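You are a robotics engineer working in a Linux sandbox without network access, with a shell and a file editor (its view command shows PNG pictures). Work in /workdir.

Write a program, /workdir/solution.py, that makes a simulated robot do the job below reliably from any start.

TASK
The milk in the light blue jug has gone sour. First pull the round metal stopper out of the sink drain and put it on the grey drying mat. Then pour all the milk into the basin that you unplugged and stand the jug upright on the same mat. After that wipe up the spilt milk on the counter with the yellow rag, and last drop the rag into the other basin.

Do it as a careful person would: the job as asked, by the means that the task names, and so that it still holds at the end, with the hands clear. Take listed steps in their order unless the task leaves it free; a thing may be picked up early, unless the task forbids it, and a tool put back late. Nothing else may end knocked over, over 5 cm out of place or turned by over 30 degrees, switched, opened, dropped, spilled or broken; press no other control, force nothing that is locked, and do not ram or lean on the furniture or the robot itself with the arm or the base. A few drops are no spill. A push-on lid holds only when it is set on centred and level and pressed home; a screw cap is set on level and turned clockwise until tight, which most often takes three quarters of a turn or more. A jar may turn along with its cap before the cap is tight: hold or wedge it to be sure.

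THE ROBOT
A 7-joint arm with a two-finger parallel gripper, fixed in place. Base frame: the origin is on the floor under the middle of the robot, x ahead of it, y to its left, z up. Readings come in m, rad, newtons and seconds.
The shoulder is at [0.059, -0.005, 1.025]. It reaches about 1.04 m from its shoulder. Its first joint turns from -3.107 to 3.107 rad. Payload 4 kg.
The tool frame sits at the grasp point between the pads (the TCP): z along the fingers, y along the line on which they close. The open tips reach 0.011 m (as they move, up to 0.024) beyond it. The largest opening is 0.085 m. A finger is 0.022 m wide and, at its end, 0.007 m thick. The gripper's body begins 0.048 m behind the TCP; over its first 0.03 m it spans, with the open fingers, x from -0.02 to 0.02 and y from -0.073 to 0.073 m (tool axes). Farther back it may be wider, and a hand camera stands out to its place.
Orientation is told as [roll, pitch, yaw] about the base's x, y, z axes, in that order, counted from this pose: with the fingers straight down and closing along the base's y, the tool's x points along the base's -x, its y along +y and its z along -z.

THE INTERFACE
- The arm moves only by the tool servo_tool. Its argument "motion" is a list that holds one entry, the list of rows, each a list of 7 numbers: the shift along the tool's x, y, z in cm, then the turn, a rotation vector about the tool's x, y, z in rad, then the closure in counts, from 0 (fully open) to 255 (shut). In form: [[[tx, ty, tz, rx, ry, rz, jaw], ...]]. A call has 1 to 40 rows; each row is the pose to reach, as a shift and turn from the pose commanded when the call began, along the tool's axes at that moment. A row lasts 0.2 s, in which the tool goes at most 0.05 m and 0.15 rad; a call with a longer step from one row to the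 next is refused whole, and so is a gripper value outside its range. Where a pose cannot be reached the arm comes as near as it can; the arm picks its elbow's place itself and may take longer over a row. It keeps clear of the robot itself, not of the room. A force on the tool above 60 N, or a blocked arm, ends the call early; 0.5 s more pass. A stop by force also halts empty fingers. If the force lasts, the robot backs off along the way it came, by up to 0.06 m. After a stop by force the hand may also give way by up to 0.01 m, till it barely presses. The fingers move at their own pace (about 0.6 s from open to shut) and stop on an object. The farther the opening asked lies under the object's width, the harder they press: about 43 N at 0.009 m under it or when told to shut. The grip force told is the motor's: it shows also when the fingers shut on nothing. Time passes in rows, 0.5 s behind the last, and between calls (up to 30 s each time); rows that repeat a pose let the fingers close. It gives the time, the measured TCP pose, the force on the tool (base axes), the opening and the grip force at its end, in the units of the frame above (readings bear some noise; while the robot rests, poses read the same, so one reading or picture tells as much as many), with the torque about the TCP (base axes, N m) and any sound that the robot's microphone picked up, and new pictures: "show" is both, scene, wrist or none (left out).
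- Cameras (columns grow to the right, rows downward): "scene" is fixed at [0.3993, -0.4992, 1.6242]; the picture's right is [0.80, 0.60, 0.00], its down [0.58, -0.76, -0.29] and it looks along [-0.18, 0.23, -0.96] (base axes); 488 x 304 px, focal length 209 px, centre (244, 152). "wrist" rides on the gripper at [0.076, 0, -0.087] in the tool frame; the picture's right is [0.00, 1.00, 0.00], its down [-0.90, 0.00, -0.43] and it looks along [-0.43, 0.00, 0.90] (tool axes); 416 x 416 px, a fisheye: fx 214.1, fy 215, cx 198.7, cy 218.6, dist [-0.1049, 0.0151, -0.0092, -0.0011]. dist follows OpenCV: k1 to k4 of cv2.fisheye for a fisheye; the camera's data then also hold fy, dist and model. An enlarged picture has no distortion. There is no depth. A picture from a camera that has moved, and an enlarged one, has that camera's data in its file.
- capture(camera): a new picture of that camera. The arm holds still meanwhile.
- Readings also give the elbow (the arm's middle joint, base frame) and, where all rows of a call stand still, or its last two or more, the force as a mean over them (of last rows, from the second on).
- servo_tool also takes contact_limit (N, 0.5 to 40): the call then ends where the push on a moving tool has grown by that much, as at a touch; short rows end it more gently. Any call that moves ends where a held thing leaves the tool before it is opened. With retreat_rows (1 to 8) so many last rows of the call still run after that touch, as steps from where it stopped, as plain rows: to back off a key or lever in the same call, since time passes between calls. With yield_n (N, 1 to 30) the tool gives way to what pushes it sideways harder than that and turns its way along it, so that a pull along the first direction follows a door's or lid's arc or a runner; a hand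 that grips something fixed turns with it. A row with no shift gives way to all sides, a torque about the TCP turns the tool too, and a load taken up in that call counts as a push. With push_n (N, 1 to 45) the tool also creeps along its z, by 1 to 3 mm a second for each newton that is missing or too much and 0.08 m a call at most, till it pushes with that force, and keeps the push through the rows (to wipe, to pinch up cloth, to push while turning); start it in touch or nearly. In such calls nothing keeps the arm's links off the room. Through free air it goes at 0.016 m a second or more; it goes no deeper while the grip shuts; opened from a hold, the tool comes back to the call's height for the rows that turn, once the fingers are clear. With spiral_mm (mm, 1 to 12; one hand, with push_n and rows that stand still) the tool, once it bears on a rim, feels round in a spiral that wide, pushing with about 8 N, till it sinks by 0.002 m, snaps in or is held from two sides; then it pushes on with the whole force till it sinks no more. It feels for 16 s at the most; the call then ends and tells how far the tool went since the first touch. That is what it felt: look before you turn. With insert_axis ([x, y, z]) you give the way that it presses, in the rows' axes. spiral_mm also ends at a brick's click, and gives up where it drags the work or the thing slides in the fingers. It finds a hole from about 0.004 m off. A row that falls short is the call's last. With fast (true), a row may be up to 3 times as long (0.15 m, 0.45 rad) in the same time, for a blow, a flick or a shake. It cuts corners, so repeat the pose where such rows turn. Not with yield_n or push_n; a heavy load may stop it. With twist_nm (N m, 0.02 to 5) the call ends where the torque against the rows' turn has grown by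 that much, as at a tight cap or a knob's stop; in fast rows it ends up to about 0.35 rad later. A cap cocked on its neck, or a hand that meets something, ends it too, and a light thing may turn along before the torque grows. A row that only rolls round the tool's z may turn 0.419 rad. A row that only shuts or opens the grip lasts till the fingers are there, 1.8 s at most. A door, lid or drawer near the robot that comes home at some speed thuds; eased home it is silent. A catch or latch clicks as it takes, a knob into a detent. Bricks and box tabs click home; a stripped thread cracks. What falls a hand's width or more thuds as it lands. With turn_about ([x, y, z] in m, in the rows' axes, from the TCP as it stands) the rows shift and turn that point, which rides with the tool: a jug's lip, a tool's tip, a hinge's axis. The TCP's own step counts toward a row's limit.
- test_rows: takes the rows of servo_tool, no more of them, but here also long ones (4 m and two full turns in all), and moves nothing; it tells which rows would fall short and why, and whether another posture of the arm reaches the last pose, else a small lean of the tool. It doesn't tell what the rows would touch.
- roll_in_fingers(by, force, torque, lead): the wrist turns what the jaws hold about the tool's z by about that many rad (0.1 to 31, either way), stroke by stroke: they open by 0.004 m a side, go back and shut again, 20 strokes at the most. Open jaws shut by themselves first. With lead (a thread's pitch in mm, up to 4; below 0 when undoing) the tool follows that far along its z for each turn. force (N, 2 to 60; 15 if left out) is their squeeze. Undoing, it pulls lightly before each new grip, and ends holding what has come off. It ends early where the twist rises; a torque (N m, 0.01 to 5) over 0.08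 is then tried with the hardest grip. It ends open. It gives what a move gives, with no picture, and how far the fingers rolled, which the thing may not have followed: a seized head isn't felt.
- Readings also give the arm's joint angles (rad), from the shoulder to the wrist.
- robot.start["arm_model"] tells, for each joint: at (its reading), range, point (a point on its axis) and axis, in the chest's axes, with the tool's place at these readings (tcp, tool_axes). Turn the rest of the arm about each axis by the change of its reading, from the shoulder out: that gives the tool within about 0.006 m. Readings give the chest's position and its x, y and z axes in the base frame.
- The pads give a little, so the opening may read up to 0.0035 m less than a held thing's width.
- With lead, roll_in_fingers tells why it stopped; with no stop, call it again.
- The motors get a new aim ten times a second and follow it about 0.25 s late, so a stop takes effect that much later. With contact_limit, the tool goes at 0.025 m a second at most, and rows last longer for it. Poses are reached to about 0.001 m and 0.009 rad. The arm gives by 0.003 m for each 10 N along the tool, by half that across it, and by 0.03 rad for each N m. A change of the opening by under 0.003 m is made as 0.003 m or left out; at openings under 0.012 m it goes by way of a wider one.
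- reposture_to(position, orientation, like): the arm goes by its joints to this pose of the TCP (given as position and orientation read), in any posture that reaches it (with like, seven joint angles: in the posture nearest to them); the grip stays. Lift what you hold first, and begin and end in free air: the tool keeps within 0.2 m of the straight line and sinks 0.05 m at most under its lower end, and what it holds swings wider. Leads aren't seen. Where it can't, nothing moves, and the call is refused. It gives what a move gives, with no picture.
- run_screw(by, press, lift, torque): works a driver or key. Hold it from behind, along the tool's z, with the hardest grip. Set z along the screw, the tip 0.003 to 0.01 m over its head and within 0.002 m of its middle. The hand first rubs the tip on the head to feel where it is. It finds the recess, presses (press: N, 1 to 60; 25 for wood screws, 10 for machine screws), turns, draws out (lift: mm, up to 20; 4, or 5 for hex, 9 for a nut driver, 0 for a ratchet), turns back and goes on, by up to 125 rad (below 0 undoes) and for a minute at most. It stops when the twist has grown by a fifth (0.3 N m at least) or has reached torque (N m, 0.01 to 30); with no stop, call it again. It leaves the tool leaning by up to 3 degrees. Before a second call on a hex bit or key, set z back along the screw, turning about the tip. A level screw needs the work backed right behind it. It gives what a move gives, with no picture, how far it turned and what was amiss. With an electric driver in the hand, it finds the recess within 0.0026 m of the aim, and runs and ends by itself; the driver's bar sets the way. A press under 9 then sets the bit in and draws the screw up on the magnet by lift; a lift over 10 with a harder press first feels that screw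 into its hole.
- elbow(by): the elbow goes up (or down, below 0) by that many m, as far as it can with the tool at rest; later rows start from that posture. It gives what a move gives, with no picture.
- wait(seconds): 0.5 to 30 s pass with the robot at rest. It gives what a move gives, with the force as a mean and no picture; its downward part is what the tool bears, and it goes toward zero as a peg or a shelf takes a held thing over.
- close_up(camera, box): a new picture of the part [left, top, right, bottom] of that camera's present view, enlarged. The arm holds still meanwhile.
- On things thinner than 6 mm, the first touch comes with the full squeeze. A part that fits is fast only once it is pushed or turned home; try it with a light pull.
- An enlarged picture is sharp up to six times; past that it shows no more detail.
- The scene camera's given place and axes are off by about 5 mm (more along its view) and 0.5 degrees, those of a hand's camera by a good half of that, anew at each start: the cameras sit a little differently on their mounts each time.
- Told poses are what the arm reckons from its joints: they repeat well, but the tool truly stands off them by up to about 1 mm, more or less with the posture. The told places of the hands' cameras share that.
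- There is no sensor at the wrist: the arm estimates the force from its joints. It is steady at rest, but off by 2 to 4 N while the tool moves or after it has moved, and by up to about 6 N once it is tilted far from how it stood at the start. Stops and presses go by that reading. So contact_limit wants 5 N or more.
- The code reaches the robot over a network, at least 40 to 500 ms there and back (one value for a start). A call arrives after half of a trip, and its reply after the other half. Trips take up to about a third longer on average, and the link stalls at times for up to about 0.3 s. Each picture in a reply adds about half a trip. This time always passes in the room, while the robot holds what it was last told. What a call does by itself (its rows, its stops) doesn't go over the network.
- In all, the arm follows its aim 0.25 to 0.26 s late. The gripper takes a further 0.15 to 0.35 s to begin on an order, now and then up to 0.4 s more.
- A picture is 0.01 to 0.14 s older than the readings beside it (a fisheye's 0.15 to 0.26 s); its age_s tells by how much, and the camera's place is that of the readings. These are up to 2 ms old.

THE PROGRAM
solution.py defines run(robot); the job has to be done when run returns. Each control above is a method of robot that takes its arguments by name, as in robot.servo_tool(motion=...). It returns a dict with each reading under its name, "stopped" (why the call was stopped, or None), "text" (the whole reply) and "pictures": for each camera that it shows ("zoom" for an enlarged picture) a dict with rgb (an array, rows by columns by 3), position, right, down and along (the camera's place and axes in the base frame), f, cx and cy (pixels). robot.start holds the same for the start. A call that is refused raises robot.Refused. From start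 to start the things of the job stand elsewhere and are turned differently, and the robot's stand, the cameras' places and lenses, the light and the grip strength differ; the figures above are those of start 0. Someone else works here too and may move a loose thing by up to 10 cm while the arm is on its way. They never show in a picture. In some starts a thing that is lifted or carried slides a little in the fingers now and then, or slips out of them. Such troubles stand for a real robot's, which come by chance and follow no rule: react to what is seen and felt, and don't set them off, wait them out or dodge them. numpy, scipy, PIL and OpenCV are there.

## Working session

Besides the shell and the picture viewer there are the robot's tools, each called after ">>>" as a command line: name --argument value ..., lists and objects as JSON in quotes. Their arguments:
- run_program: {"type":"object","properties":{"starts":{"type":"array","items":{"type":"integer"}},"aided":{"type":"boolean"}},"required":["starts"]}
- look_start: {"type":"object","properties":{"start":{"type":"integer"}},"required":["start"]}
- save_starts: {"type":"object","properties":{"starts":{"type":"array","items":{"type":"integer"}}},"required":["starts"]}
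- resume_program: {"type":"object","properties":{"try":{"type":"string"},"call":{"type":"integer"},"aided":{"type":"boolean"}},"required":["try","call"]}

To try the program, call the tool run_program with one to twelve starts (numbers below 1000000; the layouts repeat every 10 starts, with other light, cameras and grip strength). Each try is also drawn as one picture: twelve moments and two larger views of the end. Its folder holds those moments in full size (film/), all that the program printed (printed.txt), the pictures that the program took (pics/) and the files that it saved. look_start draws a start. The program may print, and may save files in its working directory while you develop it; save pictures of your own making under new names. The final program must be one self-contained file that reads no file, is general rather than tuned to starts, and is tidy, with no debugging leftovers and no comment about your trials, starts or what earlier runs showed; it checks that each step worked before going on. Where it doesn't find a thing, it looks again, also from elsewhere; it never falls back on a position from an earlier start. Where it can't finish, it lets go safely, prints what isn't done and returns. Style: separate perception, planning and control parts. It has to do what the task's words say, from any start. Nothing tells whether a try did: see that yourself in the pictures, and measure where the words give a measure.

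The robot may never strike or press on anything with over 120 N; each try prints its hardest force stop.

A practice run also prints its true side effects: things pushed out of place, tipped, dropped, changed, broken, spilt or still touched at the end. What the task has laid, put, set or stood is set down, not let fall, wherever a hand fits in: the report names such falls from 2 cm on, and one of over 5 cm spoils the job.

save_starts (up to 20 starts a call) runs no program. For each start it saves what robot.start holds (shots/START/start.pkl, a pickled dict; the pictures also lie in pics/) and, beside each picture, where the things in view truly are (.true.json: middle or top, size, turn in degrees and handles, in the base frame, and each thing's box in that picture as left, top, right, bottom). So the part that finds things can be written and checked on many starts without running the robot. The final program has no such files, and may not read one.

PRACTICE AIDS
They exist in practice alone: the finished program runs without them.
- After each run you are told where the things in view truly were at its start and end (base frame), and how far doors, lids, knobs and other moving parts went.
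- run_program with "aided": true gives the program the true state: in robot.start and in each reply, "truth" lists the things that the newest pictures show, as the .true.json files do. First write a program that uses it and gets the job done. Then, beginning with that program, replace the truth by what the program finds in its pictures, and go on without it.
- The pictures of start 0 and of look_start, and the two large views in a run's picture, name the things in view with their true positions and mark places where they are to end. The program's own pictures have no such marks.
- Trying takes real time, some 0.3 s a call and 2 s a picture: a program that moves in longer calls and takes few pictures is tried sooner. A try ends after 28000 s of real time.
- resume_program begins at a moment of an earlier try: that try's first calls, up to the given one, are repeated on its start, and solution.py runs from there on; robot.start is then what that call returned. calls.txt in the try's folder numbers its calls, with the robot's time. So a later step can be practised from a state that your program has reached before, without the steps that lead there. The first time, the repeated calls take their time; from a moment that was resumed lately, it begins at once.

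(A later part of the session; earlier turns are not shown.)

```bash
cd /workdir; cat src/a_head.py src/b_view.py src/c_room.py
```

```text
"""Unplug the sink, pour the sour milk away, wipe the counter and drop the rag in the other basin.

The file has three parts. Perception finds the things in wrist-camera pictures, planning turns
what was found into tool poses, and control moves the arm and checks every step.
Lengths are in metres and angles in radians, in the robot's base frame.
"""
import contextlib
import itertools
import math
from collections import namedtuple
from math import radians

import cv2
import numpy as np
from scipy import ndimage, optimize, spatial
from scipy.spatial.transform import Rotation

UP = np.array([0.0, 0.0, 1.0])
FINGERS_DOWN = np.diag([-1.0, 1.0, -1.0])

# Shapes of the things that are handled.
DRAIN_RADIUS = 0.044
STOPPER_RADIUS = 0.0385
STOPPER_HEIGHT = 0.032
KNOB_WIDTH = 0.021
JUG_HEIGHT = 0.119
JUG_WALL = ((0.004, 0.040), (0.015, 0.0445), (0.03, 0.046), (0.05, 0.0445), (0.07, 0.0415),
            (0.085, 0.0405), (0.1, 0.0412), (0.11, 0.0423), (JUG_HEIGHT, 0.0436))  # height, radius
JUG_LIP = np.array([-0.058, 0.0, JUG_HEIGHT])  # jug frame: x towards the handle, origin under the axis
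HANDLE_PATH = ((0.046, 0.096), (0.06, 0.096), (0.069, 0.093), (0.073, 0.085), (0.073, 0.042),
               (0.069, 0.031), (0.06, 0.026), (0.05, 0.025))  # x, z
HANDLE_BAR = np.array([0.073, 0.0, 0.064])
HANDLE_WIDTH = 0.011
MAT_THICKNESS = 0.004


class Pose(namedtuple('Pose', 'p R')):
    """A position and a rotation matrix."""

    def __matmul__(self, other):
        return Pose(self.p + self.R @ other.p, self.R @ other.R)

    def inverse(self):
        return Pose(-self.R.T @ self.p, self.R.T)

    def apply(self, points):
        return np.asarray(points, float) @ self.R.T + self.p

    def shifted(self, by):
        return Pose(self.p + by, self.R)

    @property
    def yaw(self):
        return bearing(self.R[:, 0])

    @property
    def tilt(self):
        return math.acos(min(1.0, self.R[2, 2]))


class Setback(Exception):
    """Something did not go as planned."""


def turn(vector):
    return Rotation.from_rotvec(np.asarray(vector, float)).as_matrix()


def turn_vector(matrix):
    return Rotation.from_matrix(matrix).as_rotvec()


def heading(angle):
    return np.array([math.cos(angle), math.sin(angle), 0.0])


def bearing(vector):
    return math.atan2(vector[1], vector[0])


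def wrap(angle):
    return (angle + math.pi) % (2 * math.pi) - math.pi


def at_height(point, z):
    return np.array([point[0], point[1], z])


def apart(a, b):
    """Horizontal distance."""
    return math.hypot(a[0] - b[0], a[1] - b[1])


def upright(point, yaw=0.0):
    return Pose(np.asarray(point, float), turn(UP * yaw))


# --------------------------------------------------------------------------------------------------
# Perception
# --------------------------------------------------------------------------------------------------

class Camera:
    """A fisheye or pinhole camera at a known pose."""

    def __init__(self, picture):
        axes = np.array([picture[k] for k in ('right', 'down', 'along')], float).T
        self.pose = Pose(np.array(picture['position'], float), turn(turn_vector(axes)))
        self.focal = np.array([picture['f'], picture.get('fy', picture['f'])], float)
        self.centre = np.array([picture['cx'], picture['cy']], float) - 0.5
        self.dist = picture['dist'] if picture.get('model') == 'fisheye' else None
        self.shape = picture['rgb'].shape[:2]

    def _distort(self, angle):
        square = angle * angle
        k = self.dist
        return angle * (1 + square * (k[0] + square * (k[1] + square * (k[2] + square * k[3]))))

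    def project(self, points):
        local = (np.asarray(points, float) - self.pose.p) @ self.pose.R
        off = np.hypot(local[..., 0], local[..., 1]) + 1e-9
        angle = np.minimum(np.arctan2(off, local[..., 2]), 1.35)
        radius = np.tan(angle) if self.dist is None else self._distort(angle)
        return self.centre + self.focal * local[..., :2] * (radius / off)[..., None]

    def rays(self, pixels):
        flat = (np.asarray(pixels, float) - self.centre) / self.focal
        radius = np.hypot(flat[..., 0], flat[..., 1]) + 1e-9
        if self.dist is None:
            angle = np.arctan(radius)
        else:
            table = np.linspace(0, 1.35, 300)
            angle = np.interp(radius, self._distort(table), table)
        across = flat * (np.sin(angle) / radius)[..., None]
        return np.concatenate([across, np.cos(angle)[..., None]], -1) @ self.pose.R.T

    def on_plane(self, pixels, z):
        rays = self.rays(pixels)
        return self.pose.p + rays * ((z - self.pose.p[2]) / np.minimum(rays[..., 2:], -0.05))


def hand_parts(opening):
    """Convex pieces of the gripper, as points in the tool frame."""
    gap, reach = opening / 2, 0.014 * math.sqrt(max(0.0, 1 - opening / 0.086))
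    tip, root = (gap + 0.004, 0.007 + reach), (gap + 0.007, -0.027 + reach)
    knee, knuckle, hinge = (gap + 0.02, -0.042 + reach), (0.054 + 0.25 * gap, -0.08), (0.012, -0.07)
    links = ((tip, root, 0.007), (root, knee, 0.01), (knee, knuckle, 0.01), (root, hinge, 0.012),
             ((0.0, -0.09), knuckle, 0.012))
    parts = [np.array([(x, y, z) for x in (-0.022, 0.034) for y in (-0.04, 0.04) for z in (-0.066, -0.08)])]
    for side, (a, b, thick) in itertools.product((-1, 1), links):
        parts.append(np.array([(x, side * (y + dy), z + dz) for y, z in (a, b) for x in (-0.013, 0.014)
                               for dy in (-thick, thick) for dz in (-0.004, 0.004)]))
    return parts


class View(Camera):
    """A wrist picture, with the pixels that show the room rather than the hand or the lens rim."""

    def __init__(self, picture, tool, opening, white=(1.0, 1.0, 1.0)):
        super().__init__(picture)
        self.raw = picture['rgb'].astype(np.float32)
        rows, columns = np.indices(self.shape)
        off_axis = self.rays(np.dstack([columns, rows])) @ self.pose.R[:, 2]
        usable = (off_axis > math.cos(radians(58))).astype(np.uint8)
        for part in hand_parts(opening):
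            hull = cv2.convexHull(self.project(tool.apply(part)).astype(np.int32))
            cv2.fillConvexPoly(usable, hull, 0)
        self.usable = usable.astype(np.float32)
        self.balance(white)

    def balance(self, white):
        self.rgb = self.raw / np.float32(white)

    def sample(self, image, points):
        """Values of an image of this view at a two-dimensional array of room points."""
        pixels = self.project(points).astype(np.float32)
        return cv2.remap(image, pixels[..., 0], pixels[..., 1], cv2.INTER_LINEAR)

    def top_down(self, grid):
        """The picture as it lies on a grid, and the cells that it shows."""
        both = self.sample(np.dstack([self.rgb, self.usable]), grid.points)
        return both[..., :3], both[..., 3] > 0.99


class Grid:
    """Square cells on a level plane."""

    def __init__(self, centre, half, cell, yaw=0.0):
        self.cell = cell
        steps = np.arange(-round(half / cell), round(half / cell) + 1) * cell
        x, y = np.meshgrid(steps, steps, indexing='ij')
        self.points = upright(centre, yaw).apply(np.dstack([x, y, 0 * x]))

    def best(self, scores):
        return self.points[np.unravel_index(np.argmax(scores), scores.shape)]

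    def distances(self, point):
        return np.linalg.norm((self.points - point)[..., :2], axis=-1)

    def distances_to(self, points):
        return spatial.cKDTree(points).query(self.points)[0]


def blur(image, sigma):
    return cv2.GaussianBlur(image.astype(np.float32), (0, 0), sigma)


def disc(radius):
    size = 2 * max(1, round(radius)) + 1
    return cv2.getStructuringElement(cv2.MORPH_ELLIPSE, (size, size))


def morph(mask, operation, radius):
    return cv2.morphologyEx(mask.astype(np.uint8), operation, disc(radius)) > 0


def border(mask, near, far):
    """The band of pixels from near to far outside a mask."""
    distance = cv2.distanceTransform((~mask).astype(np.uint8), cv2.DIST_L2, 3)
    return (distance > near) & (distance <= far)


def blobs(mask, least=1):
    """Connected parts of a mask, the largest first."""
    count, labels, stats, _ = cv2.connectedComponentsWithStats(mask.astype(np.uint8))
    areas = stats[:, cv2.CC_STAT_AREA]
    return [labels == i for i in sorted(range(1, count), key=lambda i: -areas[i]) if areas[i] >= least]


def pixels_of(mask):
    return np.argwhere(mask)[:, ::-1].astype(float)


def brightness(rgb):
    return rgb.mean(-1) + 4.0


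def tint(rgb, sigma=1.0):
    """Logarithms of red over green and of blue over green."""
    log = np.log(blur(rgb, sigma) + 6.0)
    return log[..., 0] - log[..., 1], log[..., 2] - log[..., 1]


def grain(rgb, sigma):
    """Local strength of fine texture."""
    log = np.log(brightness(rgb) + 6.0)
    return blur(np.abs(blur(log, 0.35 * sigma) - blur(log, sigma)), sigma)


def meeting_point(origins, directions):
    """The point nearest to some rays."""
    across = [np.eye(3) - np.outer(d, d) for d in directions]
    return np.linalg.lstsq(sum(across), sum(a @ o for a, o in zip(across, origins)), rcond=None)[0]


def stone_pattern(view, grid):
    rgb, seen = view.top_down(grid)
    log = np.log(brightness(rgb))
    return blur(log, 0.8) - blur(log, 0.01 / grid.cell), seen


def between(a, b, z, cell):
    """A grid at a height under the middle of two views."""
    return Grid(at_height((a.pose.p + b.pose.p) / 2, z), 0.3, cell)


def rough_counter_height(views):
    """The height at which the stone's pattern lines up between neighbouring views."""
    def agreement(z):
        total = 0.0
        for a, b in zip(views, views[1:]):
            grid = between(a, b, z, 0.005)
            (first, seen_a), (second, seen_b) = stone_pattern(a, grid), stone_pattern(b, grid)
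            match = blur(first * second, 5) / np.sqrt(blur(first ** 2, 5) * blur(second ** 2, 5) + 2e-6)
            total += np.sum(np.maximum(match - 0.5, 0)[seen_a & seen_b])
        return total

    top = min(view.pose.p[2] for view in views)
    return float(max(np.arange(top - 0.54, top - 0.24, 0.006), key=agreement))


def stoniest_place(views, counter):
    """The place under that view which has the most patterned stone near it."""
    def amount(view):
        pattern, seen = stone_pattern(view, Grid(at_height(view.pose.p, counter), 0.2, 0.004))
        return np.median(np.abs(pattern[seen]))

    return at_height(max(views, key=amount).pose.p, counter)


def stone_matches(a, b, z, half=12, search=9):
    """Pairs of rays, in the axes of two cameras, that meet the same bit of the stone."""
    grid = between(a, b, z, 0.002)
    (first, seen_a), (second, seen_b) = stone_pattern(a, grid), stone_pattern(b, grid)
    size = half + search
    usable = ndimage.minimum_filter(seen_a, 2 * half + 1) & ndimage.minimum_filter(seen_b, 2 * size + 1)
    pairs = []
    for i, j in itertools.product(range(size, len(first) - size, 2 * half - 6), repeat=2):
        patch = first[i - half:i + half + 1, j - half:j + half + 1]
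        if not usable[i, j] or patch.std() < 0.05:
            continue
        match = cv2.matchTemplate(second[i - size:i + size + 1, j - size:j + size + 1], patch, cv2.TM_CCOEFF_NORMED)
        u, v = np.unravel_index(np.argmax(match), match.shape)
        rival = np.max(match[np.hypot(*(np.indices(match.shape) - [[[u]], [[v]]])) > 4])
        if match[u, v] > max(0.6, rival + 0.2) and 0 < min(u, v) and max(u, v) < 2 * search:
            peak = [0.5 * (m[0] - m[2]) / (m[0] - 2 * m[1] + m[2] - 1e-9)
                    for m in (match[u - 1:u + 2, v], match[u, v - 1:v + 2])]
            shift = grid.cell * np.array([u - search + peak[0], v - search + peak[1], 0])
            point = grid.points[i, j]
            pairs.append(((point - a.pose.p) @ a.pose.R, (point + shift - b.pose.p) @ b.pose.R))
    return pairs


def calibrate(views, counter):
    """How the camera really sits on its mount, and the counter's height, from matches on the stone."""
    matches = [(a, b, np.array(stone_matches(a, b, counter))) for a, b in itertools.combinations(views, 2)
               if apart(a.pose.p, b.pose.p) < 0.35]
    matches = [match for match in matches if len(match[2]) >= 4]
    spread = np.array([0.004] * 3 + [0.005] * 3 + [0.03])

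    def misfit(x):
        def landing(view, rays):
            pose = view.pose @ Pose(x[:3], turn(x[3:6]))
            rays = rays @ pose.R.T
            return pose.p[:2] + rays[:, :2] * (counter + x[6] - pose.p[2]) / rays[:, 2:]

        gaps = [(landing(a, rays[:, 0]) - landing(b, rays[:, 1])).ravel() for a, b, rays in matches]
        return np.concatenate(gaps + [0.001 * x / spread])

    x = 0 * spread
    for scale in (0.004, 0.0008):
        x = optimize.least_squares(misfit, x, loss='cauchy', f_scale=scale, x_scale=spread).x
    return Pose(x[:3], turn(x[3:6])), counter + x[6]


def circle_scores(view, grid, radius):
    """For each cell, how complete the edge of a level circle of this radius round it is."""
    rgb, seen = view.top_down(grid)
    log = blur(np.log(brightness(rgb) + 10), 1.0)
    slope = np.gradient(log, axis=0) + 1j * np.gradient(log, axis=1)
    direction = morph(seen, cv2.MORPH_ERODE, 3) * slope ** 2 / (np.abs(slope) ** 2 + 0.02 ** 2)
    steps = np.arange(-round(radius / grid.cell) - 3, round(radius / grid.cell) + 4)
    offset = steps[:, None] + 1j * steps[None, :]
    ring = np.exp(-(np.abs(offset) - radius / grid.cell) ** 2 / 1.5)
    kernel = ring / ring.sum() * np.exp(2j * np.angle(offset))
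    return sum(cv2.filter2D(np.float32(part(direction)), -1, np.float32(part(kernel)),
                            borderType=cv2.BORDER_CONSTANT) for part in (np.real, np.imag))


Spot = namedtuple('Spot', 'view ray width shine white')
Drain = namedtuple('Drain', 'point roundness shine white')


def dark_spots(view):
    """Round dark spots in plain bright surroundings, with their angular width and the colour round them."""
    grey = blur(brightness(view.raw), 0.8)
    ground = cv2.morphologyEx(grey, cv2.MORPH_CLOSE, disc(24))
    dark = ndimage.binary_fill_holes(morph(grey < 0.55 * ground, cv2.MORPH_CLOSE, 1))
    spots = []
    for blob in blobs(morph(dark, cv2.MORPH_OPEN, 4), 100):
        if blob.sum() > 2000 or view.usable[blob].min() < 1:
            continue
        ring = border(blob, 6, 11) & (view.usable > 0)
        pixels = pixels_of(blob)
        short, long = 4 * np.sqrt(np.linalg.eigvalsh(np.cov(pixels.T)))
        if ring.sum() < 100 or short < 0.5 * long or blob.sum() < 0.9 * math.pi * short * long / 4:
            continue
        colour = np.median(view.raw[ring], 0) + 1
        level = np.median(grey[ring])
        if np.percentile(grey[ring], 20) > 0.6 * level and colour.min() > 0.5 * colour.max() and level > 50:
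            rays = view.rays(pixels)
            ray = rays.mean(0) / np.linalg.norm(rays.mean(0))
            width = 4 * math.sqrt(np.linalg.eigvalsh(np.cov(rays.T))[-1])
            spots.append(Spot(view, ray, width, np.percentile(grey[blob], 60) / level, colour / colour[1]))
    return spots


def find_drains(views, counter):
    """The two roundest dark spots of a drain's size that several views place below the counter."""
    spots = [spot for view in views for spot in dark_spots(view)]

    def shows(spot, point):
        sight = point - spot.view.pose.p
        return np.linalg.norm(np.cross(sight, spot.ray)) < 0.02 and 0.065 < spot.width * np.linalg.norm(sight) < 0.135

    def meeting(group):
        return meeting_point([spot.view.pose.p for spot in group], [spot.ray for spot in group])

    found = []
    for pair in itertools.combinations(spots, 2):
        point = meeting(pair)
        group = [spot for spot in spots if shows(spot, point)]
        if 0.09 < counter - point[2] < 0.28 and len({id(spot.view) for spot in group}) > 1:
            grid = Grid(meeting(group), DRAIN_RADIUS + 0.016, 0.002)
            scores = [circle_scores(spot.view, grid, DRAIN_RADIUS).max() for spot in group]
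            found.append(Drain(meeting(group), sum(sorted(scores)[-2:]) / 2,
                               np.median([spot.shine for spot in group]),
                               np.median([spot.white for spot in group], 0)))
    drains = []
    for drain in sorted(found, key=lambda drain: -drain.roundness):
        if drain.roundness > 0.6 and all(apart(drain.point, other.point) > 0.25 for other in drains):
            drains.append(drain)
    return drains[:2]


def find_stopper(view, guess, search, least):
    """The stopper's middle near a guess, as a round edge with a round knob over it, if it scores enough."""
    half = search + STOPPER_RADIUS + 0.005
    grid = Grid(guess, half, 0.001)
    rim = circle_scores(view, grid, STOPPER_RADIUS)
    knob = circle_scores(view, Grid(guess + UP * STOPPER_HEIGHT / 2, half, 0.001), KNOB_WIDTH / 2)
    near_rim, near_knob = ndimage.maximum_filter(rim, 5), ndimage.maximum_filter(knob, 7)
    score = (2 * near_rim + near_knob) / 3 * (near_knob > 0.27)
    if score.max() < least:
        return None
    return grid.best(np.where(score > 0.95 * score.max(), rim + knob, -1))
```

```bash
cd /workdir; cat src/d_things.py src/e_jug.py
```

```text
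def surface_votes(views, grid, test):
    """For each cell, how many views show it and how many of these pass a test on (rgb, stone)."""
    shown, passed = np.zeros((2, *grid.points.shape[:2]), int)
    for view in views:
        rgb, seen = view.top_down(grid)
        sight = grid.points - view.pose.p
        seen &= np.hypot(sight[..., 0], sight[..., 1]) < -1.4 * sight[..., 2]
        red, blue = tint(rgb, 0.006 / grid.cell)
        stone = seen & (grain(rgb, 0.008 / grid.cell) > 0.03) & (blue < red - 0.2)
        if stone.sum() > 100:
            shown += seen
            passed += test(rgb, stone) & seen
    return shown, passed


def mat_coloured(rgb, sigma):
    red, blue = tint(rgb, sigma)
    return (red + blue > 0.07) & (red - blue < 0.42) & (red > -0.03)


def find_mat(views, grid):
    """The cells of a grid where bare mat shows: a smooth, dull, purplish grey area in the stone."""
    def is_mat(rgb, stone):
        light = blur(brightness(rgb), 0.005 / grid.cell) / np.median(brightness(rgb)[stone])
        smooth = grain(rgb, 0.008 / grid.cell) < 0.03
        return smooth & mat_coloured(rgb, 0.005 / grid.cell) & (0.55 < light) & (light < 2.6)

    shown, passed = surface_votes(views, grid, is_mat)
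    mask = (passed >= min(2, len(views))) & (passed >= 0.4 * shown)
    mask = morph(morph(mask, cv2.MORPH_CLOSE, 0.008 / grid.cell), cv2.MORPH_OPEN, 0.025 / grid.cell)
    found = blobs(mask, 0.02 / grid.cell ** 2)
    return morph(found[0], cv2.MORPH_DILATE, 0.008 / grid.cell) if found else None


def mat_all_round(view, point, radius):
    """Whether mat shows round a point at about this radius."""
    grid = Grid(point, radius + 0.01, 0.002)
    rgb, seen = view.top_down(grid)
    ring = seen & (np.abs(grid.distances(point) - radius) < 0.003)
    return ring.any() and mat_coloured(rgb, 1.5)[ring].mean() > 0.7


def white_patches(views, grid, least):
    """Masks of the patches that are much whiter than the stone in most views, the largest first."""
    def is_white(rgb, stone):
        red, blue = tint(rgb, 0.002 / grid.cell)
        light = blur(brightness(rgb), 0.002 / grid.cell) / np.median(brightness(rgb)[stone])
        return morph((light > 1.7) & (red - blue < 0.22) & (blue - red < 0.4), cv2.MORPH_OPEN, 0.004 / grid.cell)

    shown, passed = surface_votes(views, grid, is_white)
    return blobs((passed >= 2) & (passed >= 0.55 * shown), least / grid.cell ** 2)


def find_spill(views, grid):
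    """Points of the largest compact white patch that has bare stone all round it, or None."""
    shown, stony = surface_votes(views, grid, lambda rgb, stone: stone)
    for patch in white_patches(views, grid, 10e-4):
        around = border(patch, 0.015 / grid.cell, 0.04 / grid.cell)
        short, long = np.sqrt(np.linalg.eigvalsh(np.cov(pixels_of(patch).T)))
        if stony[around].sum() > 0.8 * shown[around].sum() and long < 3 * short:
            return grid.points[patch]
    return None


def milk_left(views, spill):
    """Points of the white patches on or next to a spill that two views agree on, as glints do not."""
    grid = Grid(spill.mean(0), 0.15, 0.002)
    near = grid.distances_to(spill) < 0.025
    return [grid.points[patch & near] for patch in white_patches(views, grid, 1e-4) if near[patch].mean() > 0.5]


def yellow_mask(view):
    """One in strongly yellow patches, else zero; wood and tiles are redder or paler."""
    red, blue = tint(view.rgb)
    yellow = (blue < -0.55) & (red < -0.3 * blue) & (red > -0.05) & (brightness(view.rgb) > 45) & (view.usable > 0)
    patches = blobs(morph(morph(yellow, cv2.MORPH_CLOSE, 1), cv2.MORPH_OPEN, 2), 120)
    return sum((patch for patch in patches if np.median(blue[patch]) < -0.68), np.zeros(view.shape, np.float32))


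def darkening(before, after, spill):
    """How much more the place of a spill darkened than the stone round it, between two views from one place."""
    grid = Grid(spill.mean(0), 0.16, 0.002)
    distance, clear, logs = grid.distances_to(spill), True, []
    for view in (before, after):
        rgb, seen = view.top_down(grid)
        rag = view.sample(yellow_mask(view), grid.points) > 0
        clear = clear & seen & ~morph(rag, cv2.MORPH_DILATE, 0.015 / grid.cell)
        logs.append(np.log(blur(rgb[..., 2], 1.0) + 6.0))
    change = blur((logs[0] - logs[1]) * clear, 3.0) / np.maximum(blur(clear, 3.0), 0.1)
    inside, around = change[clear & (distance < 0.01)], change[clear & (abs(distance - 0.05) < 0.02)]
    return np.percentile(inside, 80) - np.percentile(around, 70) if inside.size and around.size else 0.0


def find_rag(views, counter):
    """Points on top of the rag, from yellow patches that agree between views on a level near the counter."""
    masks = [yellow_mask(view) for view in views]
    best, best_score = None, 0
    middle = np.mean([view.pose.p for view in views], 0)
    for z in counter + np.arange(-0.19, 0.05, 0.01):
        grid = Grid(at_height(middle, z), 0.9, 0.008)
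        shown = sum(view.sample(view.usable, grid.points) for view in views)
        yellow = sum(view.sample(mask, grid.points) for view, mask in zip(views, masks))
        for blob in blobs((yellow > 1.5) & (yellow > 0.55 * shown), 0.002 / grid.cell ** 2)[:1]:
            halo = morph(blob, cv2.MORPH_DILATE, 6)
            score = np.sum(yellow[blob] ** 2) / np.sum((yellow * shown)[halo])
            if score > best_score:
                best, best_score = grid.points[blob], score
    return best


def shows_rag(view, point):
    """Whether a view shows the rag at a point."""
    return view.sample(yellow_mask(view), Grid(point, 0.012, 0.003).points).mean() > 0.7


def jug_mesh():
    """Corner points (faces x 4 x 3) of the jug's wall, spout, mouth and handle in the jug frame."""
    def faces(net):
        return np.stack([net[:-1, :-1], net[:-1, 1:], net[1:, 1:], net[1:, :-1]], 2).reshape(-1, 4, 3)

    angles = np.linspace(-math.pi, math.pi, 61)
    heights, radii = np.array(JUG_WALL).T[..., None]
    spout = np.clip(1 - (math.pi - np.abs(angles)) / radians(38), 0, 1) ** 1.4
    radii = radii + (-JUG_LIP[0] - radii[-1]) * spout * np.clip((heights - 0.07) / (JUG_HEIGHT - 0.07), 0, 1) ** 2
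    wall = np.dstack([radii * np.cos(angles), radii * np.sin(angles), heights + 0 * angles])
    wall = np.concatenate([wall, wall[-1:] * UP])
    path = np.array([(x, 0.0, z) for x, z in HANDLE_PATH])
    outward = np.cross(np.gradient(path, axis=0), [0, 1, 0])
    outward /= np.linalg.norm(outward, axis=1, keepdims=True)
    around = np.linspace(0, 2 * math.pi, 11)[:, None]
    tube = path[:, None] + HANDLE_WIDTH / 2 * (outward[:, None] * np.cos(around) + np.sin(around) * [0, 1, 0])
    return np.concatenate([faces(wall), faces(tube)])


JUG_MESH = jug_mesh()
JugFit = namedtuple('JugFit', 'pose quality')


def blueness(view):
    rgb = blur(view.rgb, 1.0)
    return (rgb[..., 2] - rgb[..., 0]) / (rgb[..., 2] + rgb[..., 0] + 40)


def jug_candidates(views, centre, half, counter, count=3):
    """Places on the counter over which the views show a light blue ring of the jug's size."""
    grid = Grid(at_height(centre, counter + JUG_HEIGHT), half, 0.004)
    steps = np.arange(-18, 19) * grid.cell
    distance = np.hypot(*np.meshgrid(steps, steps))
    rim, outside = np.float32(abs(distance - 0.04) < 0.004), np.float32(abs(distance - 0.06) < 0.008)
    total, weight = np.zeros((2, *grid.points.shape[:2]))
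    for view in views:
        blue = blueness(view)
        light_blue = view.sample(np.clip(blue - 0.03, 0, 0.2) * (blue < 0.33) * view.usable, grid.points)
        seen = view.sample(view.usable, grid.points)
        share, around = (cv2.filter2D(seen, -1, k / k.sum()) for k in (rim, outside))
        total += cv2.filter2D(light_blue, -1, rim / rim.sum())
        total -= cv2.filter2D(light_blue, -1, outside / outside.sum()) * share / np.maximum(around, 0.3)
        weight += share
    score = total / (weight + 0.5)
    places = []
    while len(places) < count and score.max() > 0.008:
        places.append(at_height(grid.best(score), counter))
        score[grid.distances(places[-1]) < 0.06] = 0
    return places


def jug_outline(view, pose):
    """The jug's visible outline at a pose: pixels, outward normals and the jug points behind them."""
    corners = view.project(pose.apply(JUG_MESH))
    mask = np.zeros((2 * view.shape[0], 2 * view.shape[1]), np.uint8)
    for face in np.round((2 * corners + 0.5) * 8).astype(np.int32):
        cv2.fillConvexPoly(mask, face, 1, cv2.LINE_8, 3)
    soft = blur(cv2.resize(np.float32(mask), view.shape[::-1], interpolation=cv2.INTER_AREA), 1.2)
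    edge = (soft > 0.5) & ~morph(soft > 0.5, cv2.MORPH_ERODE, 1) & morph(view.usable, cv2.MORPH_ERODE, 2)
    edge[:3] = edge[-3:] = edge[:, :3] = edge[:, -3:] = False
    slope = np.dstack(np.gradient(soft)[::-1])[edge]
    steepness = np.maximum(np.linalg.norm(slope, axis=1, keepdims=True), 0.05)
    normals = -slope / steepness
    pixels = pixels_of(edge) + normals * ((soft[edge][:, None] - 0.5) / steepness - 0.25)
    nearest = spatial.cKDTree(corners.reshape(-1, 2)).query(pixels)[1]
    return pixels, normals, JUG_MESH.reshape(-1, 3)[nearest]


def blue_edges(blue, pixels, normals, reach, width):
    """Along each normal: the offset of the strongest step from blue to not blue, and its height."""
    offsets = np.arange(-reach - 3 * width, reach + 3 * width + 0.01, 0.5)
    line = np.float32(pixels[:, None] + normals[:, None] * offsets[:, None])
    profile = cv2.remap(blue, line[..., 0], line[..., 1], cv2.INTER_LINEAR, borderMode=cv2.BORDER_REPLICATE)
    step = -5 * width * ndimage.gaussian_filter1d(profile, 2 * width, axis=1, order=1)
    inside = ndimage.shift(ndimage.gaussian_filter1d(profile, width, axis=1), (0, 3 * width), order=0, mode='nearest')
    step *= np.clip((inside + 0.08) / 0.12, 0, 1)
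    best = np.argmax(step * np.exp(-0.5 * (offsets / reach) ** 2) * (np.abs(offsets) <= reach), axis=1)
    return offsets[best], step[np.arange(len(best)), best]


def refine_jug(view, pose, reaches, may_tilt=False):
    """Fit the jug's outline to the blue edges, searching within each reach in turn."""
    blue = blueness(view)
    middle = UP * JUG_HEIGHT * 0.7

    def changed(start, x):
        rotation = turn(np.r_[x[4:], x[3]] if may_tilt else UP * x[3]) @ start.R
        return Pose(start.apply(middle) + x[:3] - rotation @ middle, rotation)

    quality = 0.0
    for reach in reaches:
        scale = view.focal[0] / np.linalg.norm(pose.apply(middle) - view.pose.p)
        pixels, normals, points = jug_outline(view, pose)
        if len(pixels) < 0.12 * scale:
            return JugFit(pose, 0.0)
        offsets, steps = blue_edges(blue, pixels, normals, max(2.0, reach * scale), max(1.0, 0.0006 * scale))
        weights = np.clip(steps / 0.12, 0, 1) * (steps > 0.03)
        before = view.project(pose.apply(points))
        spread = np.array([0.01, 0.01, 0.004, 0.2, 0.1, 0.1][:6 if may_tilt else 4])

        def misfit(x):
            moved = view.project(changed(pose, x).apply(points)) - before
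            return (np.sum(moved * normals, 1) - offsets) / scale

        x = optimize.least_squares(lambda x: np.r_[weights * misfit(x), 0.001 * x / spread], 0 * spread,
                                   loss='cauchy', f_scale=0.15 * reach + 0.0002, x_scale=spread, max_nfev=15).x
        quality = float(np.mean((np.abs(misfit(x)) < 0.0012) & (steps > 0.04)))
        pose = changed(pose, x)
    return JugFit(pose, quality)


def fit_standing_jug(view, place):
    """The pose of a jug that stands near a place, with its handle in any direction."""
    blue = blur(blueness(view), 1.0)
    rim = refine_jug(view, upright(place, bearing(view.pose.p - place)), (0.012, 0.006)).pose
    marks = np.array([(x, 0, 0.098) for x in (0.056, 0.061, 0.066, 0.071)] + [(0.073, 0, 0.08), (0.073, 0, 0.06)]
                     + [(x, 0, JUG_HEIGHT) for x in (-0.049, -0.051, -0.053)] * 2)
    yaws = np.radians(np.arange(0, 360, 3))
    points = np.array([upright(rim.p, yaw).apply(marks) for yaw in yaws])
    seen = view.sample(view.usable, points)
    score = np.sum(view.sample(np.clip(blue, -0.1, 0.1), points) * seen, 1)
    score = ndimage.gaussian_filter1d(score, 1, mode='wrap') - ndimage.gaussian_filter1d(score, 7, mode='wrap')
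    peaks = np.flatnonzero(score == ndimage.maximum_filter1d(score, 15, mode='wrap'))
    fits = [refine_jug(view, upright(rim.p, yaws[i]), (0.006, 0.004, 0.003))
            for i in sorted(peaks, key=lambda i: -score[i])[:3]]
    return max(fits, key=lambda fit: fit.quality)


def holds_milk(view, jug):
    """Seen from above, milk is about as bright as the jug's inner rim; the bare bottom is much darker."""
    def level(radii, height):
        rings = [[radius * heading(angle) + UP * height for angle in np.arange(0, 6.28, 0.15)] for radius in radii]
        return np.median(brightness(view.sample(view.rgb, jug.apply(rings))))

    return level((0.006, 0.012, 0.018, 0.024), 0.02) > 0.45 * level((0.04,), 0.112)
```

```bash
cd /workdir; cat src/f_plan.py; cat dev/trace.py; cat dev/build.sh
```

```text
# --------------------------------------------------------------------------------------------------
# Planning
# --------------------------------------------------------------------------------------------------

WRIST_LENGTH = 0.31  # from the wrist's centre to the grasp point
WRIST_DISTANCE = 0.38  # from the first joint's axis; nearer than this the elbow can flip over
WRIST_REACH = 0.72  # from the shoulder, with the elbow still slightly bent
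CAMERA_PLACE = np.array([0.076, 0.0, -0.087])
SIGHT = np.array([-math.sin(radians(8)), 0.0, math.cos(radians(8))])  # passes clear of the fingers


def hand_axes(azimuth, pitch):
    """Tool axes with the fingers along an azimuth, pitched down, and the camera on top."""
    x = heading(azimuth) * math.sin(pitch) + UP * math.cos(pitch)
    z = heading(azimuth) * math.cos(pitch) - UP * math.sin(pitch)
    return np.column_stack([x, np.cross(z, x), z])


def placing(axes, offset, point):
    """The pose with these axes that brings an offset in its own frame to a point."""
    return Pose(point - axes @ offset, axes)


def gap(a, b):
    """Distance and angle between two poses."""
    return np.linalg.norm(b.p - a.p), np.linalg.norm(turn_vector(a.R.T @ b.R))


def subdivide(start, poses, step, swing):
    """Straight moves from a start through the poses, in steps of limited length and angle."""
    rows = []
    for a, b in zip([start] + poses, poses):
        distance, angle = gap(a, b)
        count = max(1, math.ceil(max(distance / step, angle / swing) - 1e-6))
        rotation = turn_vector(a.R.T @ b.R)
        rows += [Pose(a.p + (b.p - a.p) * share, a.R @ turn(rotation * share))
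                 for share in np.arange(1, count + 1) / count]
    return rows


def way_back(here, trail):
    """The poses of a trail in reverse, from the one nearest to here, with its loops left out."""
    way = []
    while trail:
        costs = np.array([gap(here, pose) for pose in trail]) @ [1.0, 0.2]
        index = np.argmax(costs <= max(costs.min(), 0.01))
        here, trail = trail[index], trail[:index]
        way.append(here)
    return way


# The tool in the jug's frame when it holds the handle: one finger through the loop, the other outside.
HANDLE_GRIP = placing(hand_axes(radians(95), radians(30)), 0.007 * UP, HANDLE_BAR)


class Kinematics:
    """Postures of the arm, worked out for many poses at once."""

    def __init__(self, start):
        model = start['arm_model']
        chest = Pose(np.array(start['chest position']), np.array(start['chest axes']).T)
        self.rest, self.limits = np.array(model['at']), np.array(model['range'])
        self.points, self.axes = chest.apply(model['point']), np.array(model['axis']) @ chest.R.T
        self.tool = chest @ Pose(np.array(model['tcp']), np.array(model['tool_axes']).T)
        self.shoulder = at_height(self.points[0], self.points[1][2])

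    def forward(self, joints):
        """The tool's places and axes, and the Jacobians."""
        R, shift = np.tile(np.eye(3), (len(joints), 1, 1)), np.zeros(3)
        hinges = []
        for point, axis, angles in zip(self.points, self.axes, (joints - self.rest).T):
            hinges.append((R @ point + shift, R @ axis))
            R = R @ turn(np.outer(angles, axis))
            shift = hinges[-1][0] - R @ point
        places = R @ self.tool.p + shift
        columns = [np.hstack([np.cross(axis, places - point), WRIST_LENGTH * axis]) for point, axis in hinges]
        return places, R @ self.tool.R, np.stack(columns, -1)

    def solve(self, poses, joints=None):
        """Elbow-up postures for poses, and how far each is from joint limits and singular postures."""
        places, axes = np.array([pose.p for pose in poses]), np.array([pose.R for pose in poses])
        wrists = places - WRIST_LENGTH * axes[..., 2] - self.shoulder
        azimuths = np.arctan2(wrists[:, 1], wrists[:, 0])
        if joints is None:
            joints = np.outer(azimuths, [0.75, 0, 0, 0, 0, 0, 0]) + [0, 0.5, 0, 1.5, 0, 0.9, 0]
        joints[:, 2] = -0.45 * azimuths  # the first joint lags, which keeps the elbow off the robot's mast
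        for _ in range(30):
            p, R, jacobian = self.forward(joints)
            jacobian[..., 2] = 0
            error = np.hstack([places - p, WRIST_LENGTH * turn_vector(axes @ R.swapaxes(1, 2))])
            pull = np.linalg.solve(jacobian @ jacobian.swapaxes(1, 2) + 1e-4 * np.eye(6), error[..., None])
            step = np.sum(jacobian * pull, 1)
            joints = joints + step / np.maximum(1, np.abs(step).max(1, keepdims=True) / 0.3)
        room = np.minimum(joints - self.limits[:, 0], self.limits[:, 1] - joints).min(1)
        room = np.min([room, joints[:, 1] + 0.05, joints[:, 3] - 0.25, np.abs(joints[:, 5])], 0)
        return joints, np.where(np.linalg.norm(error, axis=1) < 0.003, room, -1.0)

    def margins(self, paths):
        """For each of some paths of equally many poses, the least room that the arm has along it."""
        joints, least = None, np.inf
        for poses in zip(*paths):
            joints, room = self.solve(poses, joints)
            least = np.minimum(least, room)
        return least


class Planner:
    """Tool poses and paths. The counter's height and the direction across it are set once they are seen."""

    def __init__(self, start):
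        self.kinematics = Kinematics(start)
        self.shoulder = self.kinematics.shoulder
        self.clear_height = self.perch(0).p[2] - 0.11
        self.counter = self.inward = None

    def azimuth(self, point):
        return bearing(point - self.shoulder)

    def reaching(self, point, offset=np.zeros(3), flattest=radians(65)):
        """A pose from above that brings an offset of the tool to a point, with the wrist at an easy distance."""
        lean = (apart(point, self.shoulder) - offset[0] - WRIST_DISTANCE) / (WRIST_LENGTH + offset[2])
        pitch = np.clip(math.acos(np.clip(lean, -1, 1)), flattest, radians(102))
        return placing(hand_axes(self.azimuth(point), pitch), offset, point)

    def within_reach(self, pose):
        """The pose, with the hand leaning towards the shoulder if the wrist would otherwise be too far away."""
        out = pose.p - self.shoulder
        distance = np.linalg.norm(out)
        allowed = (distance ** 2 + WRIST_LENGTH ** 2 - WRIST_REACH ** 2) / (2 * distance * WRIST_LENGTH)
        excess = math.acos(np.clip(pose.R[:, 2] @ out / distance, -1, 1)) - math.acos(np.clip(allowed, -1, 1))
        if excess <= 0:
            return pose
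        axis = np.cross(pose.R[:, 2], out)
        return Pose(pose.p, turn(excess * axis / np.linalg.norm(axis)) @ pose.R)

    def roomy(self, pose):
        """The pose, shifted outward if the wrist would otherwise be too near to the first joint's axis."""
        wrist = pose.p - WRIST_LENGTH * pose.R[:, 2]
        return pose.shifted(max(0.0, WRIST_DISTANCE - apart(wrist, self.shoulder)) * heading(self.azimuth(wrist)))

    def transit(self, start, goal):
        """The way through free air between two poses: directly if they are near, else from perch to perch."""
        def at_least(pose, z):
            return Pose(at_height(pose.p, max(pose.p[2], z)), pose.R)

        if apart(start.p, goal.p) < 0.16:
            lift, swing, over = at_least(start, goal.p[2]), [], at_least(goal, start.p[2])
        else:
            first, last = self.azimuth(start.p), self.azimuth(goal.p)
            swing = [self.perch(azimuth) for azimuth in np.linspace(first, last, 2 + int(abs(last - first) / 0.08))]
            lift, over = at_least(start, self.clear_height), at_least(goal, self.clear_height)
        approach = subdivide((swing or [lift])[-1], [over], 0.04, 0.12)
        return [lift] + swing, [self.roomy(pose) for pose in approach] + [goal]

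    def looking(self, point, distance):
        return self.reaching(point, CAMERA_PLACE + distance * SIGHT)

    def looking_past(self, point, towards):
        """A look from beside a point, so that what hangs from the fingers does not hide it."""
        azimuth = self.azimuth(point)
        side = np.sign(self.azimuth(towards) - azimuth) * heading(azimuth + math.pi / 2)
        return self.reaching(at_height(point + 0.16 * side - 0.06 * heading(azimuth), self.counter + 0.22))

    def perch(self, azimuth, radius=0.41):
        """A pose near the robot and above everything on the counter."""
        return self.reaching(self.shoulder + radius * heading(azimuth) + 0.195 * UP)

    def survey(self, attempt, start):
        """Poses for a look round, beginning on the nearer side; each attempt looks from other places."""
        radius, count = ((0.46, 7), (0.43, 10), (0.44, 9))[attempt % 3]
        azimuths = np.radians(np.linspace(-90, 90, count)) * (-1 if self.azimuth(start) > 0 else 1)
        return [self.perch(azimuth, radius) for azimuth in azimuths]

    def slanting_looks(self, point):
        """A perch near a point, and two slanting looks at the counter from there, to the right and to the left."""
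        azimuth = np.clip(self.azimuth(point), -radians(60), radians(60))
        perch = self.perch(azimuth, 0.46)
        return perch, [Pose(perch.p, hand_axes(azimuth + radians(side), radians(40))) for side in (-70, 70)]

    def mat_spot(self, grid, mat, sink, taken=None):
        """A place with bare mat all round, as near to the robot and the sink as may be, and clear of another."""
        clearance = cv2.distanceTransform(mat.astype(np.uint8), cv2.DIST_L2, 5) * grid.cell
        cost = grid.distances(self.shoulder) + grid.distances(sink) + 20 * np.maximum(0.06 - clearance, 0)
        if taken is not None:
            cost += 5 * np.maximum(0.145 - grid.distances(taken), 0)
        return grid.best(np.where(clearance > 0, -cost, -np.inf))

    def knob_grasp(self, stopper, along_mat=False):
        """The grasp of the stopper's knob; on the mat the hand is turned to keep clear of the dish rack."""
        azimuth = self.azimuth(stopper)
        if along_mat:
            azimuth = self.inward + np.clip(wrap(azimuth - self.inward), -radians(20), radians(20))
        return placing(hand_axes(azimuth, radians(72)), 0.012 * UP, stopper + 0.012 * UP)

    @staticmethod
    def handle_approach(jug):
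        """Poses over, before and at the handle; the last is a little outward, to keep off the jug's wall."""
        at = (jug @ HANDLE_GRIP).shifted(0.003 * jug.R[:, 0])
        before = at.shifted(-0.06 * at.R[:, 2])
        return [before.shifted(0.08 * UP), before, at]

    def handle_margins(self, place, yaws):
        return self.kinematics.margins([self.handle_approach(upright(place, yaw)) for yaw in yaws])

    def handiest_yaw(self, place):
        """The direction of the handle, roughly back at the robot, in which the arm has most room to take it."""
        yaws = self.azimuth(place) - np.radians([165, 160, 170, 155, 175, 150, 145])
        return yaws[np.argmax(np.minimum(self.handle_margins(place, yaws), 0.3))]

    def handle_is_handy(self, jug):
        off = abs(wrap(jug.yaw - self.handiest_yaw(jug.p)))
        return off < radians(5) or (off < radians(20) and self.handle_margins(jug.p, [jug.yaw])[0] > 0.18)

    def jug_turn(self, jug):
        """A stroke that takes the jug by its wall and turns it on the spot until its handle is handy, or part way."""
        def stroke(side, facing, lean, amount, count):
            poses = [Pose(at_height(jug.p, jug.p[2] + 0.106) + 0.038 * heading(angle),
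                          hand_axes(angle + facing, math.pi / 2 - lean))
                     for angle in jug.yaw + side + np.linspace(0, amount, count)]
            return [poses[0].shifted(0.06 * UP)] + poses

        open_side = bearing(-heading(self.azimuth(jug.p)) - heading(self.inward))
        sides = np.radians([-135, -120, -100, -80, -60, -40, 40, 60, 80, 100, 120, 135])
        pinches = list(itertools.product(sides, np.radians([-90, 90]), np.radians([0, 15, 30, 45])))
        for amount in wrap(self.handiest_yaw(jug.p) - jug.yaw) * np.array([1, 0.66, 0.5, 0.33, 0.2]):
            margins = self.kinematics.margins([stroke(*pinch, amount, 4) for pinch in pinches])
            options = []
            for (side, facing, lean), margin in zip(pinches, margins):
                off = np.abs(wrap(jug.yaw + side + np.linspace(0, amount, 5) - open_side)).max()
                if off < radians(78) and margin >= 0.12:
                    options.append((1.3 * lean + off / 2 + 0.3 * facing - 3 * min(margin, 0.35), side, facing, lean))
            if options:
                return stroke(*min(options)[1:], amount, 2 + int(abs(amount) / 0.08))
        raise Setback('the arm cannot turn the jug where it stands')

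    def pouring(self, drain, tilt):
        """The jug's pose at a tilt in degrees, with its lip over the drain and as low as the basin allows."""
        yaw = self.azimuth(drain) + radians(np.interp(tilt, [20, 70], [-165, -125]))
        lip = at_height(drain, self.counter + np.interp(tilt, [0, 15, 55, 115], [0.175, 0.13, 0.015, 0.02]))
        return placing(turn(UP * yaw) @ turn([0, -radians(tilt), 0]), JUG_LIP, lip)

    def detour(self, start, end, mat_corner):
        """The point, if one is needed, by which a level way leads round the front of the mat and its rack."""
        gate = at_height(mat_corner - 0.135 * heading(self.inward), end[2])
        return [gate] if np.dot((start - gate)[:2], (end - gate)[:2]) < 0 else []

    def jug_to_basin(self, jug, drain, mat_corner):
        """Poses of the upright jug on its way to the basin."""
        end = self.pouring(drain, 0)
        gates = [upright(gate, self.azimuth(gate) - radians(165)) for gate in self.detour(jug.p, end.p, mat_corner)]
        return [upright(at_height(jug.p, end.p[2]), jug.yaw)] + gates + [end]

    def rag_way(self, start, end, mat_corner):
        """Poses that carry the rag over sink and counter, where it can be picked up again should it fall."""
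        start, end = (at_height(point, self.counter + 0.22) for point in (start, end))
        corners = [upright(point) for point in [start] + self.detour(start, end, mat_corner) + [end]]
        return [self.reaching(pose.p) for pose in subdivide(corners[0], corners, 0.04, 1.0)]

    def jug_on_mat(self, spot, grip):
        """How to stand the jug on a spot, with the hand coming along the mat's free side."""
        jugs = [upright(spot, self.inward - radians(95 - angle)) for angle in (5, 10, 0, 15, -5, 20)]
        margins = self.kinematics.margins([self.handle_approach(jug) + [(jug @ grip).shifted(0.06 * UP)]
                                           for jug in jugs])
        return jugs[np.argmax(np.minimum(margins, 0.3))]

    def rag_grasp(self, rag, drains):
        """A pinch from straight above that closes along the rag; in a basin the camera keeps off the wall."""
        middle = rag.mean(0)
        across = bearing(np.linalg.eigh(np.cov(rag[:, :2].T))[1][:, 0])
        facing = self.azimuth(middle)
        if middle[2] < self.counter - 0.06:
            facing = bearing(min(drains, key=lambda drain: apart(drain, middle)) - middle)
        grasps = [Pose(middle, hand_axes(azimuth, math.pi / 2))
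                  for azimuth in sorted((across, across + math.pi), key=lambda azimuth: abs(wrap(azimuth - facing)))]
        return grasps[np.argmax(np.minimum(self.kinematics.solve(grasps)[1], 0.1))]

    def wiping(self, spill, number):
        """A zigzag over a spill; each pass begins on another side."""
        middle = spill.mean(0)
        axes = self.reaching(middle, flattest=radians(75)).R
        frame = upright(middle, self.azimuth(middle) + number * math.pi / 2)
        local = frame.inverse().apply(spill)
        low, high = local.min(0), local.max(0)
        lanes = np.linspace(low[1] - 0.005, high[1] + 0.005, 2 + int((high[1] - low[1]) / 0.018))
        ends = np.array([low[0] + 0.005, high[0] - 0.005])
        return [Pose(frame.apply([x, y, 0]), axes) for i, y in enumerate(lanes) for x in ends[::(-1) ** i]]

    def rag_drop(self, basin, other):
        """The pose from which the rag is let go: down in a basin, short of the tap, towards the other basin."""
        point = basin - 0.1 * heading(self.inward) + 0.08 * heading(bearing(other - basin))
        return Pose(at_height(point, self.counter - 0.045), hand_axes(self.inward, radians(72)))




# ---- development trace ----
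import pickle as _pk, builtins as _bi, time as _time
_log = open('log.txt', 'w')
np.set_printoptions(precision=4, suppress=True, linewidth=220)
def _p(*a): _bi.print(*a, file=_log, flush=True)
def print(*a): _p('>>>', *a); _bi.print(*a)
_state = dict(n=0, truth=None, last=None)
_read = Arm.read
def _rd(self, reply):
    _state['last'] = reply
    return _read(self, reply)
Arm.read = _rd
def _picture(self):
    self.wait(0.5)
    d = self.robot.capture(camera='wrist'); _state['truth'] = d.get('truth')
    return d['pictures']['wrist']
Arm.picture = _picture
def _tr(name):
    for t in _state['truth'] or []:
        if t['name'] == name: return t
def _look(self):
    pic = self.arm.picture()
    view = View(pic, self.arm.pose, self.arm.width, self.white); view.pose = view.pose @ self.mount
    _state['n'] += 1
    _pk.dump(dict(pic=pic, p=self.arm.pose.p, R=self.arm.pose.R, w=self.arm.width, white=self.white, mount=tuple(self.mount), truth=_state['truth'], stage=list(_stack)), open('v%03d.pkl' % _state['n'], 'wb'))
    _p('   look', _state['n'])
    return view
Job.look = _look
_stack = []
def _wrapm(cls, name, post=None):
    f = getattr(cls, name)
    def g(self, *a, **k):
        _stack.append(name); _p('#', name, 't', _state['last']['clock'])
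        try: r = f(self, *a, **k)
        finally: _stack.pop()
        if post: post(self, r, *a)
        return r
    setattr(cls, name, g)
def _ft(self, r):
    _p('  mount', self.mount.p, turn_vector(self.mount.R), 'counter %.4f' % self.plan.counter, 'white', self.white, 'drains', self.drain, self.other_drain, 'inward %.1f' % np.degrees(self.plan.inward), 'spot', self.stopper_spot())
_wrapm(Job, 'find_things', _ft)
_wrapm(Job, 'note_loose_things', lambda s, r, v: _p('  jugs', s.jug_places, 'rag', s.rag))
_wrapm(Job, 'stopper_is_on_mat', lambda s, r: _p('  stopper', r, s.stopper, 'true', (_tr('sink stopper') or {}).get('centre')))
for _n in 'take_stopper put_stopper_on_mat turn_jug take_jug pour put_jug_on_mat take_rag wipe_up drop_rag get_clear locate_spill'.split(): _wrapm(Job, _n)
_wrapm(Job, 'locate_jug', lambda s, r: _p('  full', r[1]))
_wrapm(Job, 'rag_is_in_basin', lambda s, r: _p('  rag', r, s.rag))
def _wrapf(name, post):
    f = globals()[name]
    def g(*a, **k):
        r = f(*a, **k); post(r, *a, **k); return r
    globals()[name] = g
def _jug(r, view, pose, reaches=None, may_tilt=False):
    if reaches is not None and reaches[0] not in (0.008,) and not may_tilt: return
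    t = _tr('milk jug'); extra = ''
    if t:
        y = radians(t['yaw']); p = np.array(t['centre']) - 0.011 * heading(y); p[2] = t['foot_top_z'][0]
        extra = 'err %s yaw %.1f truetilt %s' % (np.round(upright(np.zeros(3), y).inverse().apply(r.pose.p - p) * 1000, 1), np.degrees(wrap(r.pose.yaw - y)), t['tilt'])
    _p('  jugfit', r.pose.p, 'yaw %.1f tilt %.1f q %.2f' % (np.degrees(r.pose.yaw), np.degrees(r.pose.tilt), r.quality), extra)
_wrapf('refine_jug', _jug); _wrapf('fit_standing_jug', _jug)
_wrapf('find_drains', lambda r, *a: _p('  drains', [(d.point, round(d.roundness,2), round(d.shine,2)) for d in r]))
_wrapf('find_stopper', lambda r, *a, **k: _p('  find_stopper', r))
_wrapf('find_rag', lambda r, *a: _p('  find_rag', None if r is None else (r.mean(0), len(r)), 'true', (_tr('yellow rag') or {}).get('centre')))
_wrapf('find_spill', lambda r, v, g: _p('  find_spill', None if r is None else (r.mean(0).round(3), round(len(r) * g.cell ** 2 * 1e4, 1))))
_wrapf('milk_left', lambda r, *a: _p('  milk_left', [(x.mean(0).round(3), len(x)) for x in r]))
_wrapf('darkening', lambda r, *a: _p('  darkening %.3f' % r))
_follow = Arm.follow
def _fl(self, poses, pace, **k):
    r = _follow(self, poses, pace, **k); d = _state['last']
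    _p('    mv', k or '', d['position'], 'F', d['force'], 'w', d['width'], 'q', np.round(self.joints, 2).tolist(), (r or '')[:70])
    return r
Arm.follow = _fl
_grip = Arm.grip
def _gr(self, jaw, *a, **k):
    _grip(self, jaw, *a, **k); d = _state['last']; _p('    grip', jaw, k or '', d['position'], 'F', d['force'], 'w', d['width'], 'g', d['grasp_force'], d['stopped'] or '')
Arm.grip = _gr
_rp = Arm.reposture
def _rpo(self, pose, joints):
    q = self.joints; _rp(self, pose, joints); _p('    REPOSTURE', q.round(2), '->', self.joints.round(2))
Arm.reposture = _rpo
#!/bin/bash
cd /workdir; cat src/[a-z]_*.py > solution.py
for f in "$@"; do cat dev/$f.py >> solution.py; done
python -c "import ast,sys; ast.parse(open('/workdir/solution.py').read())" && wc -l solution.py
```

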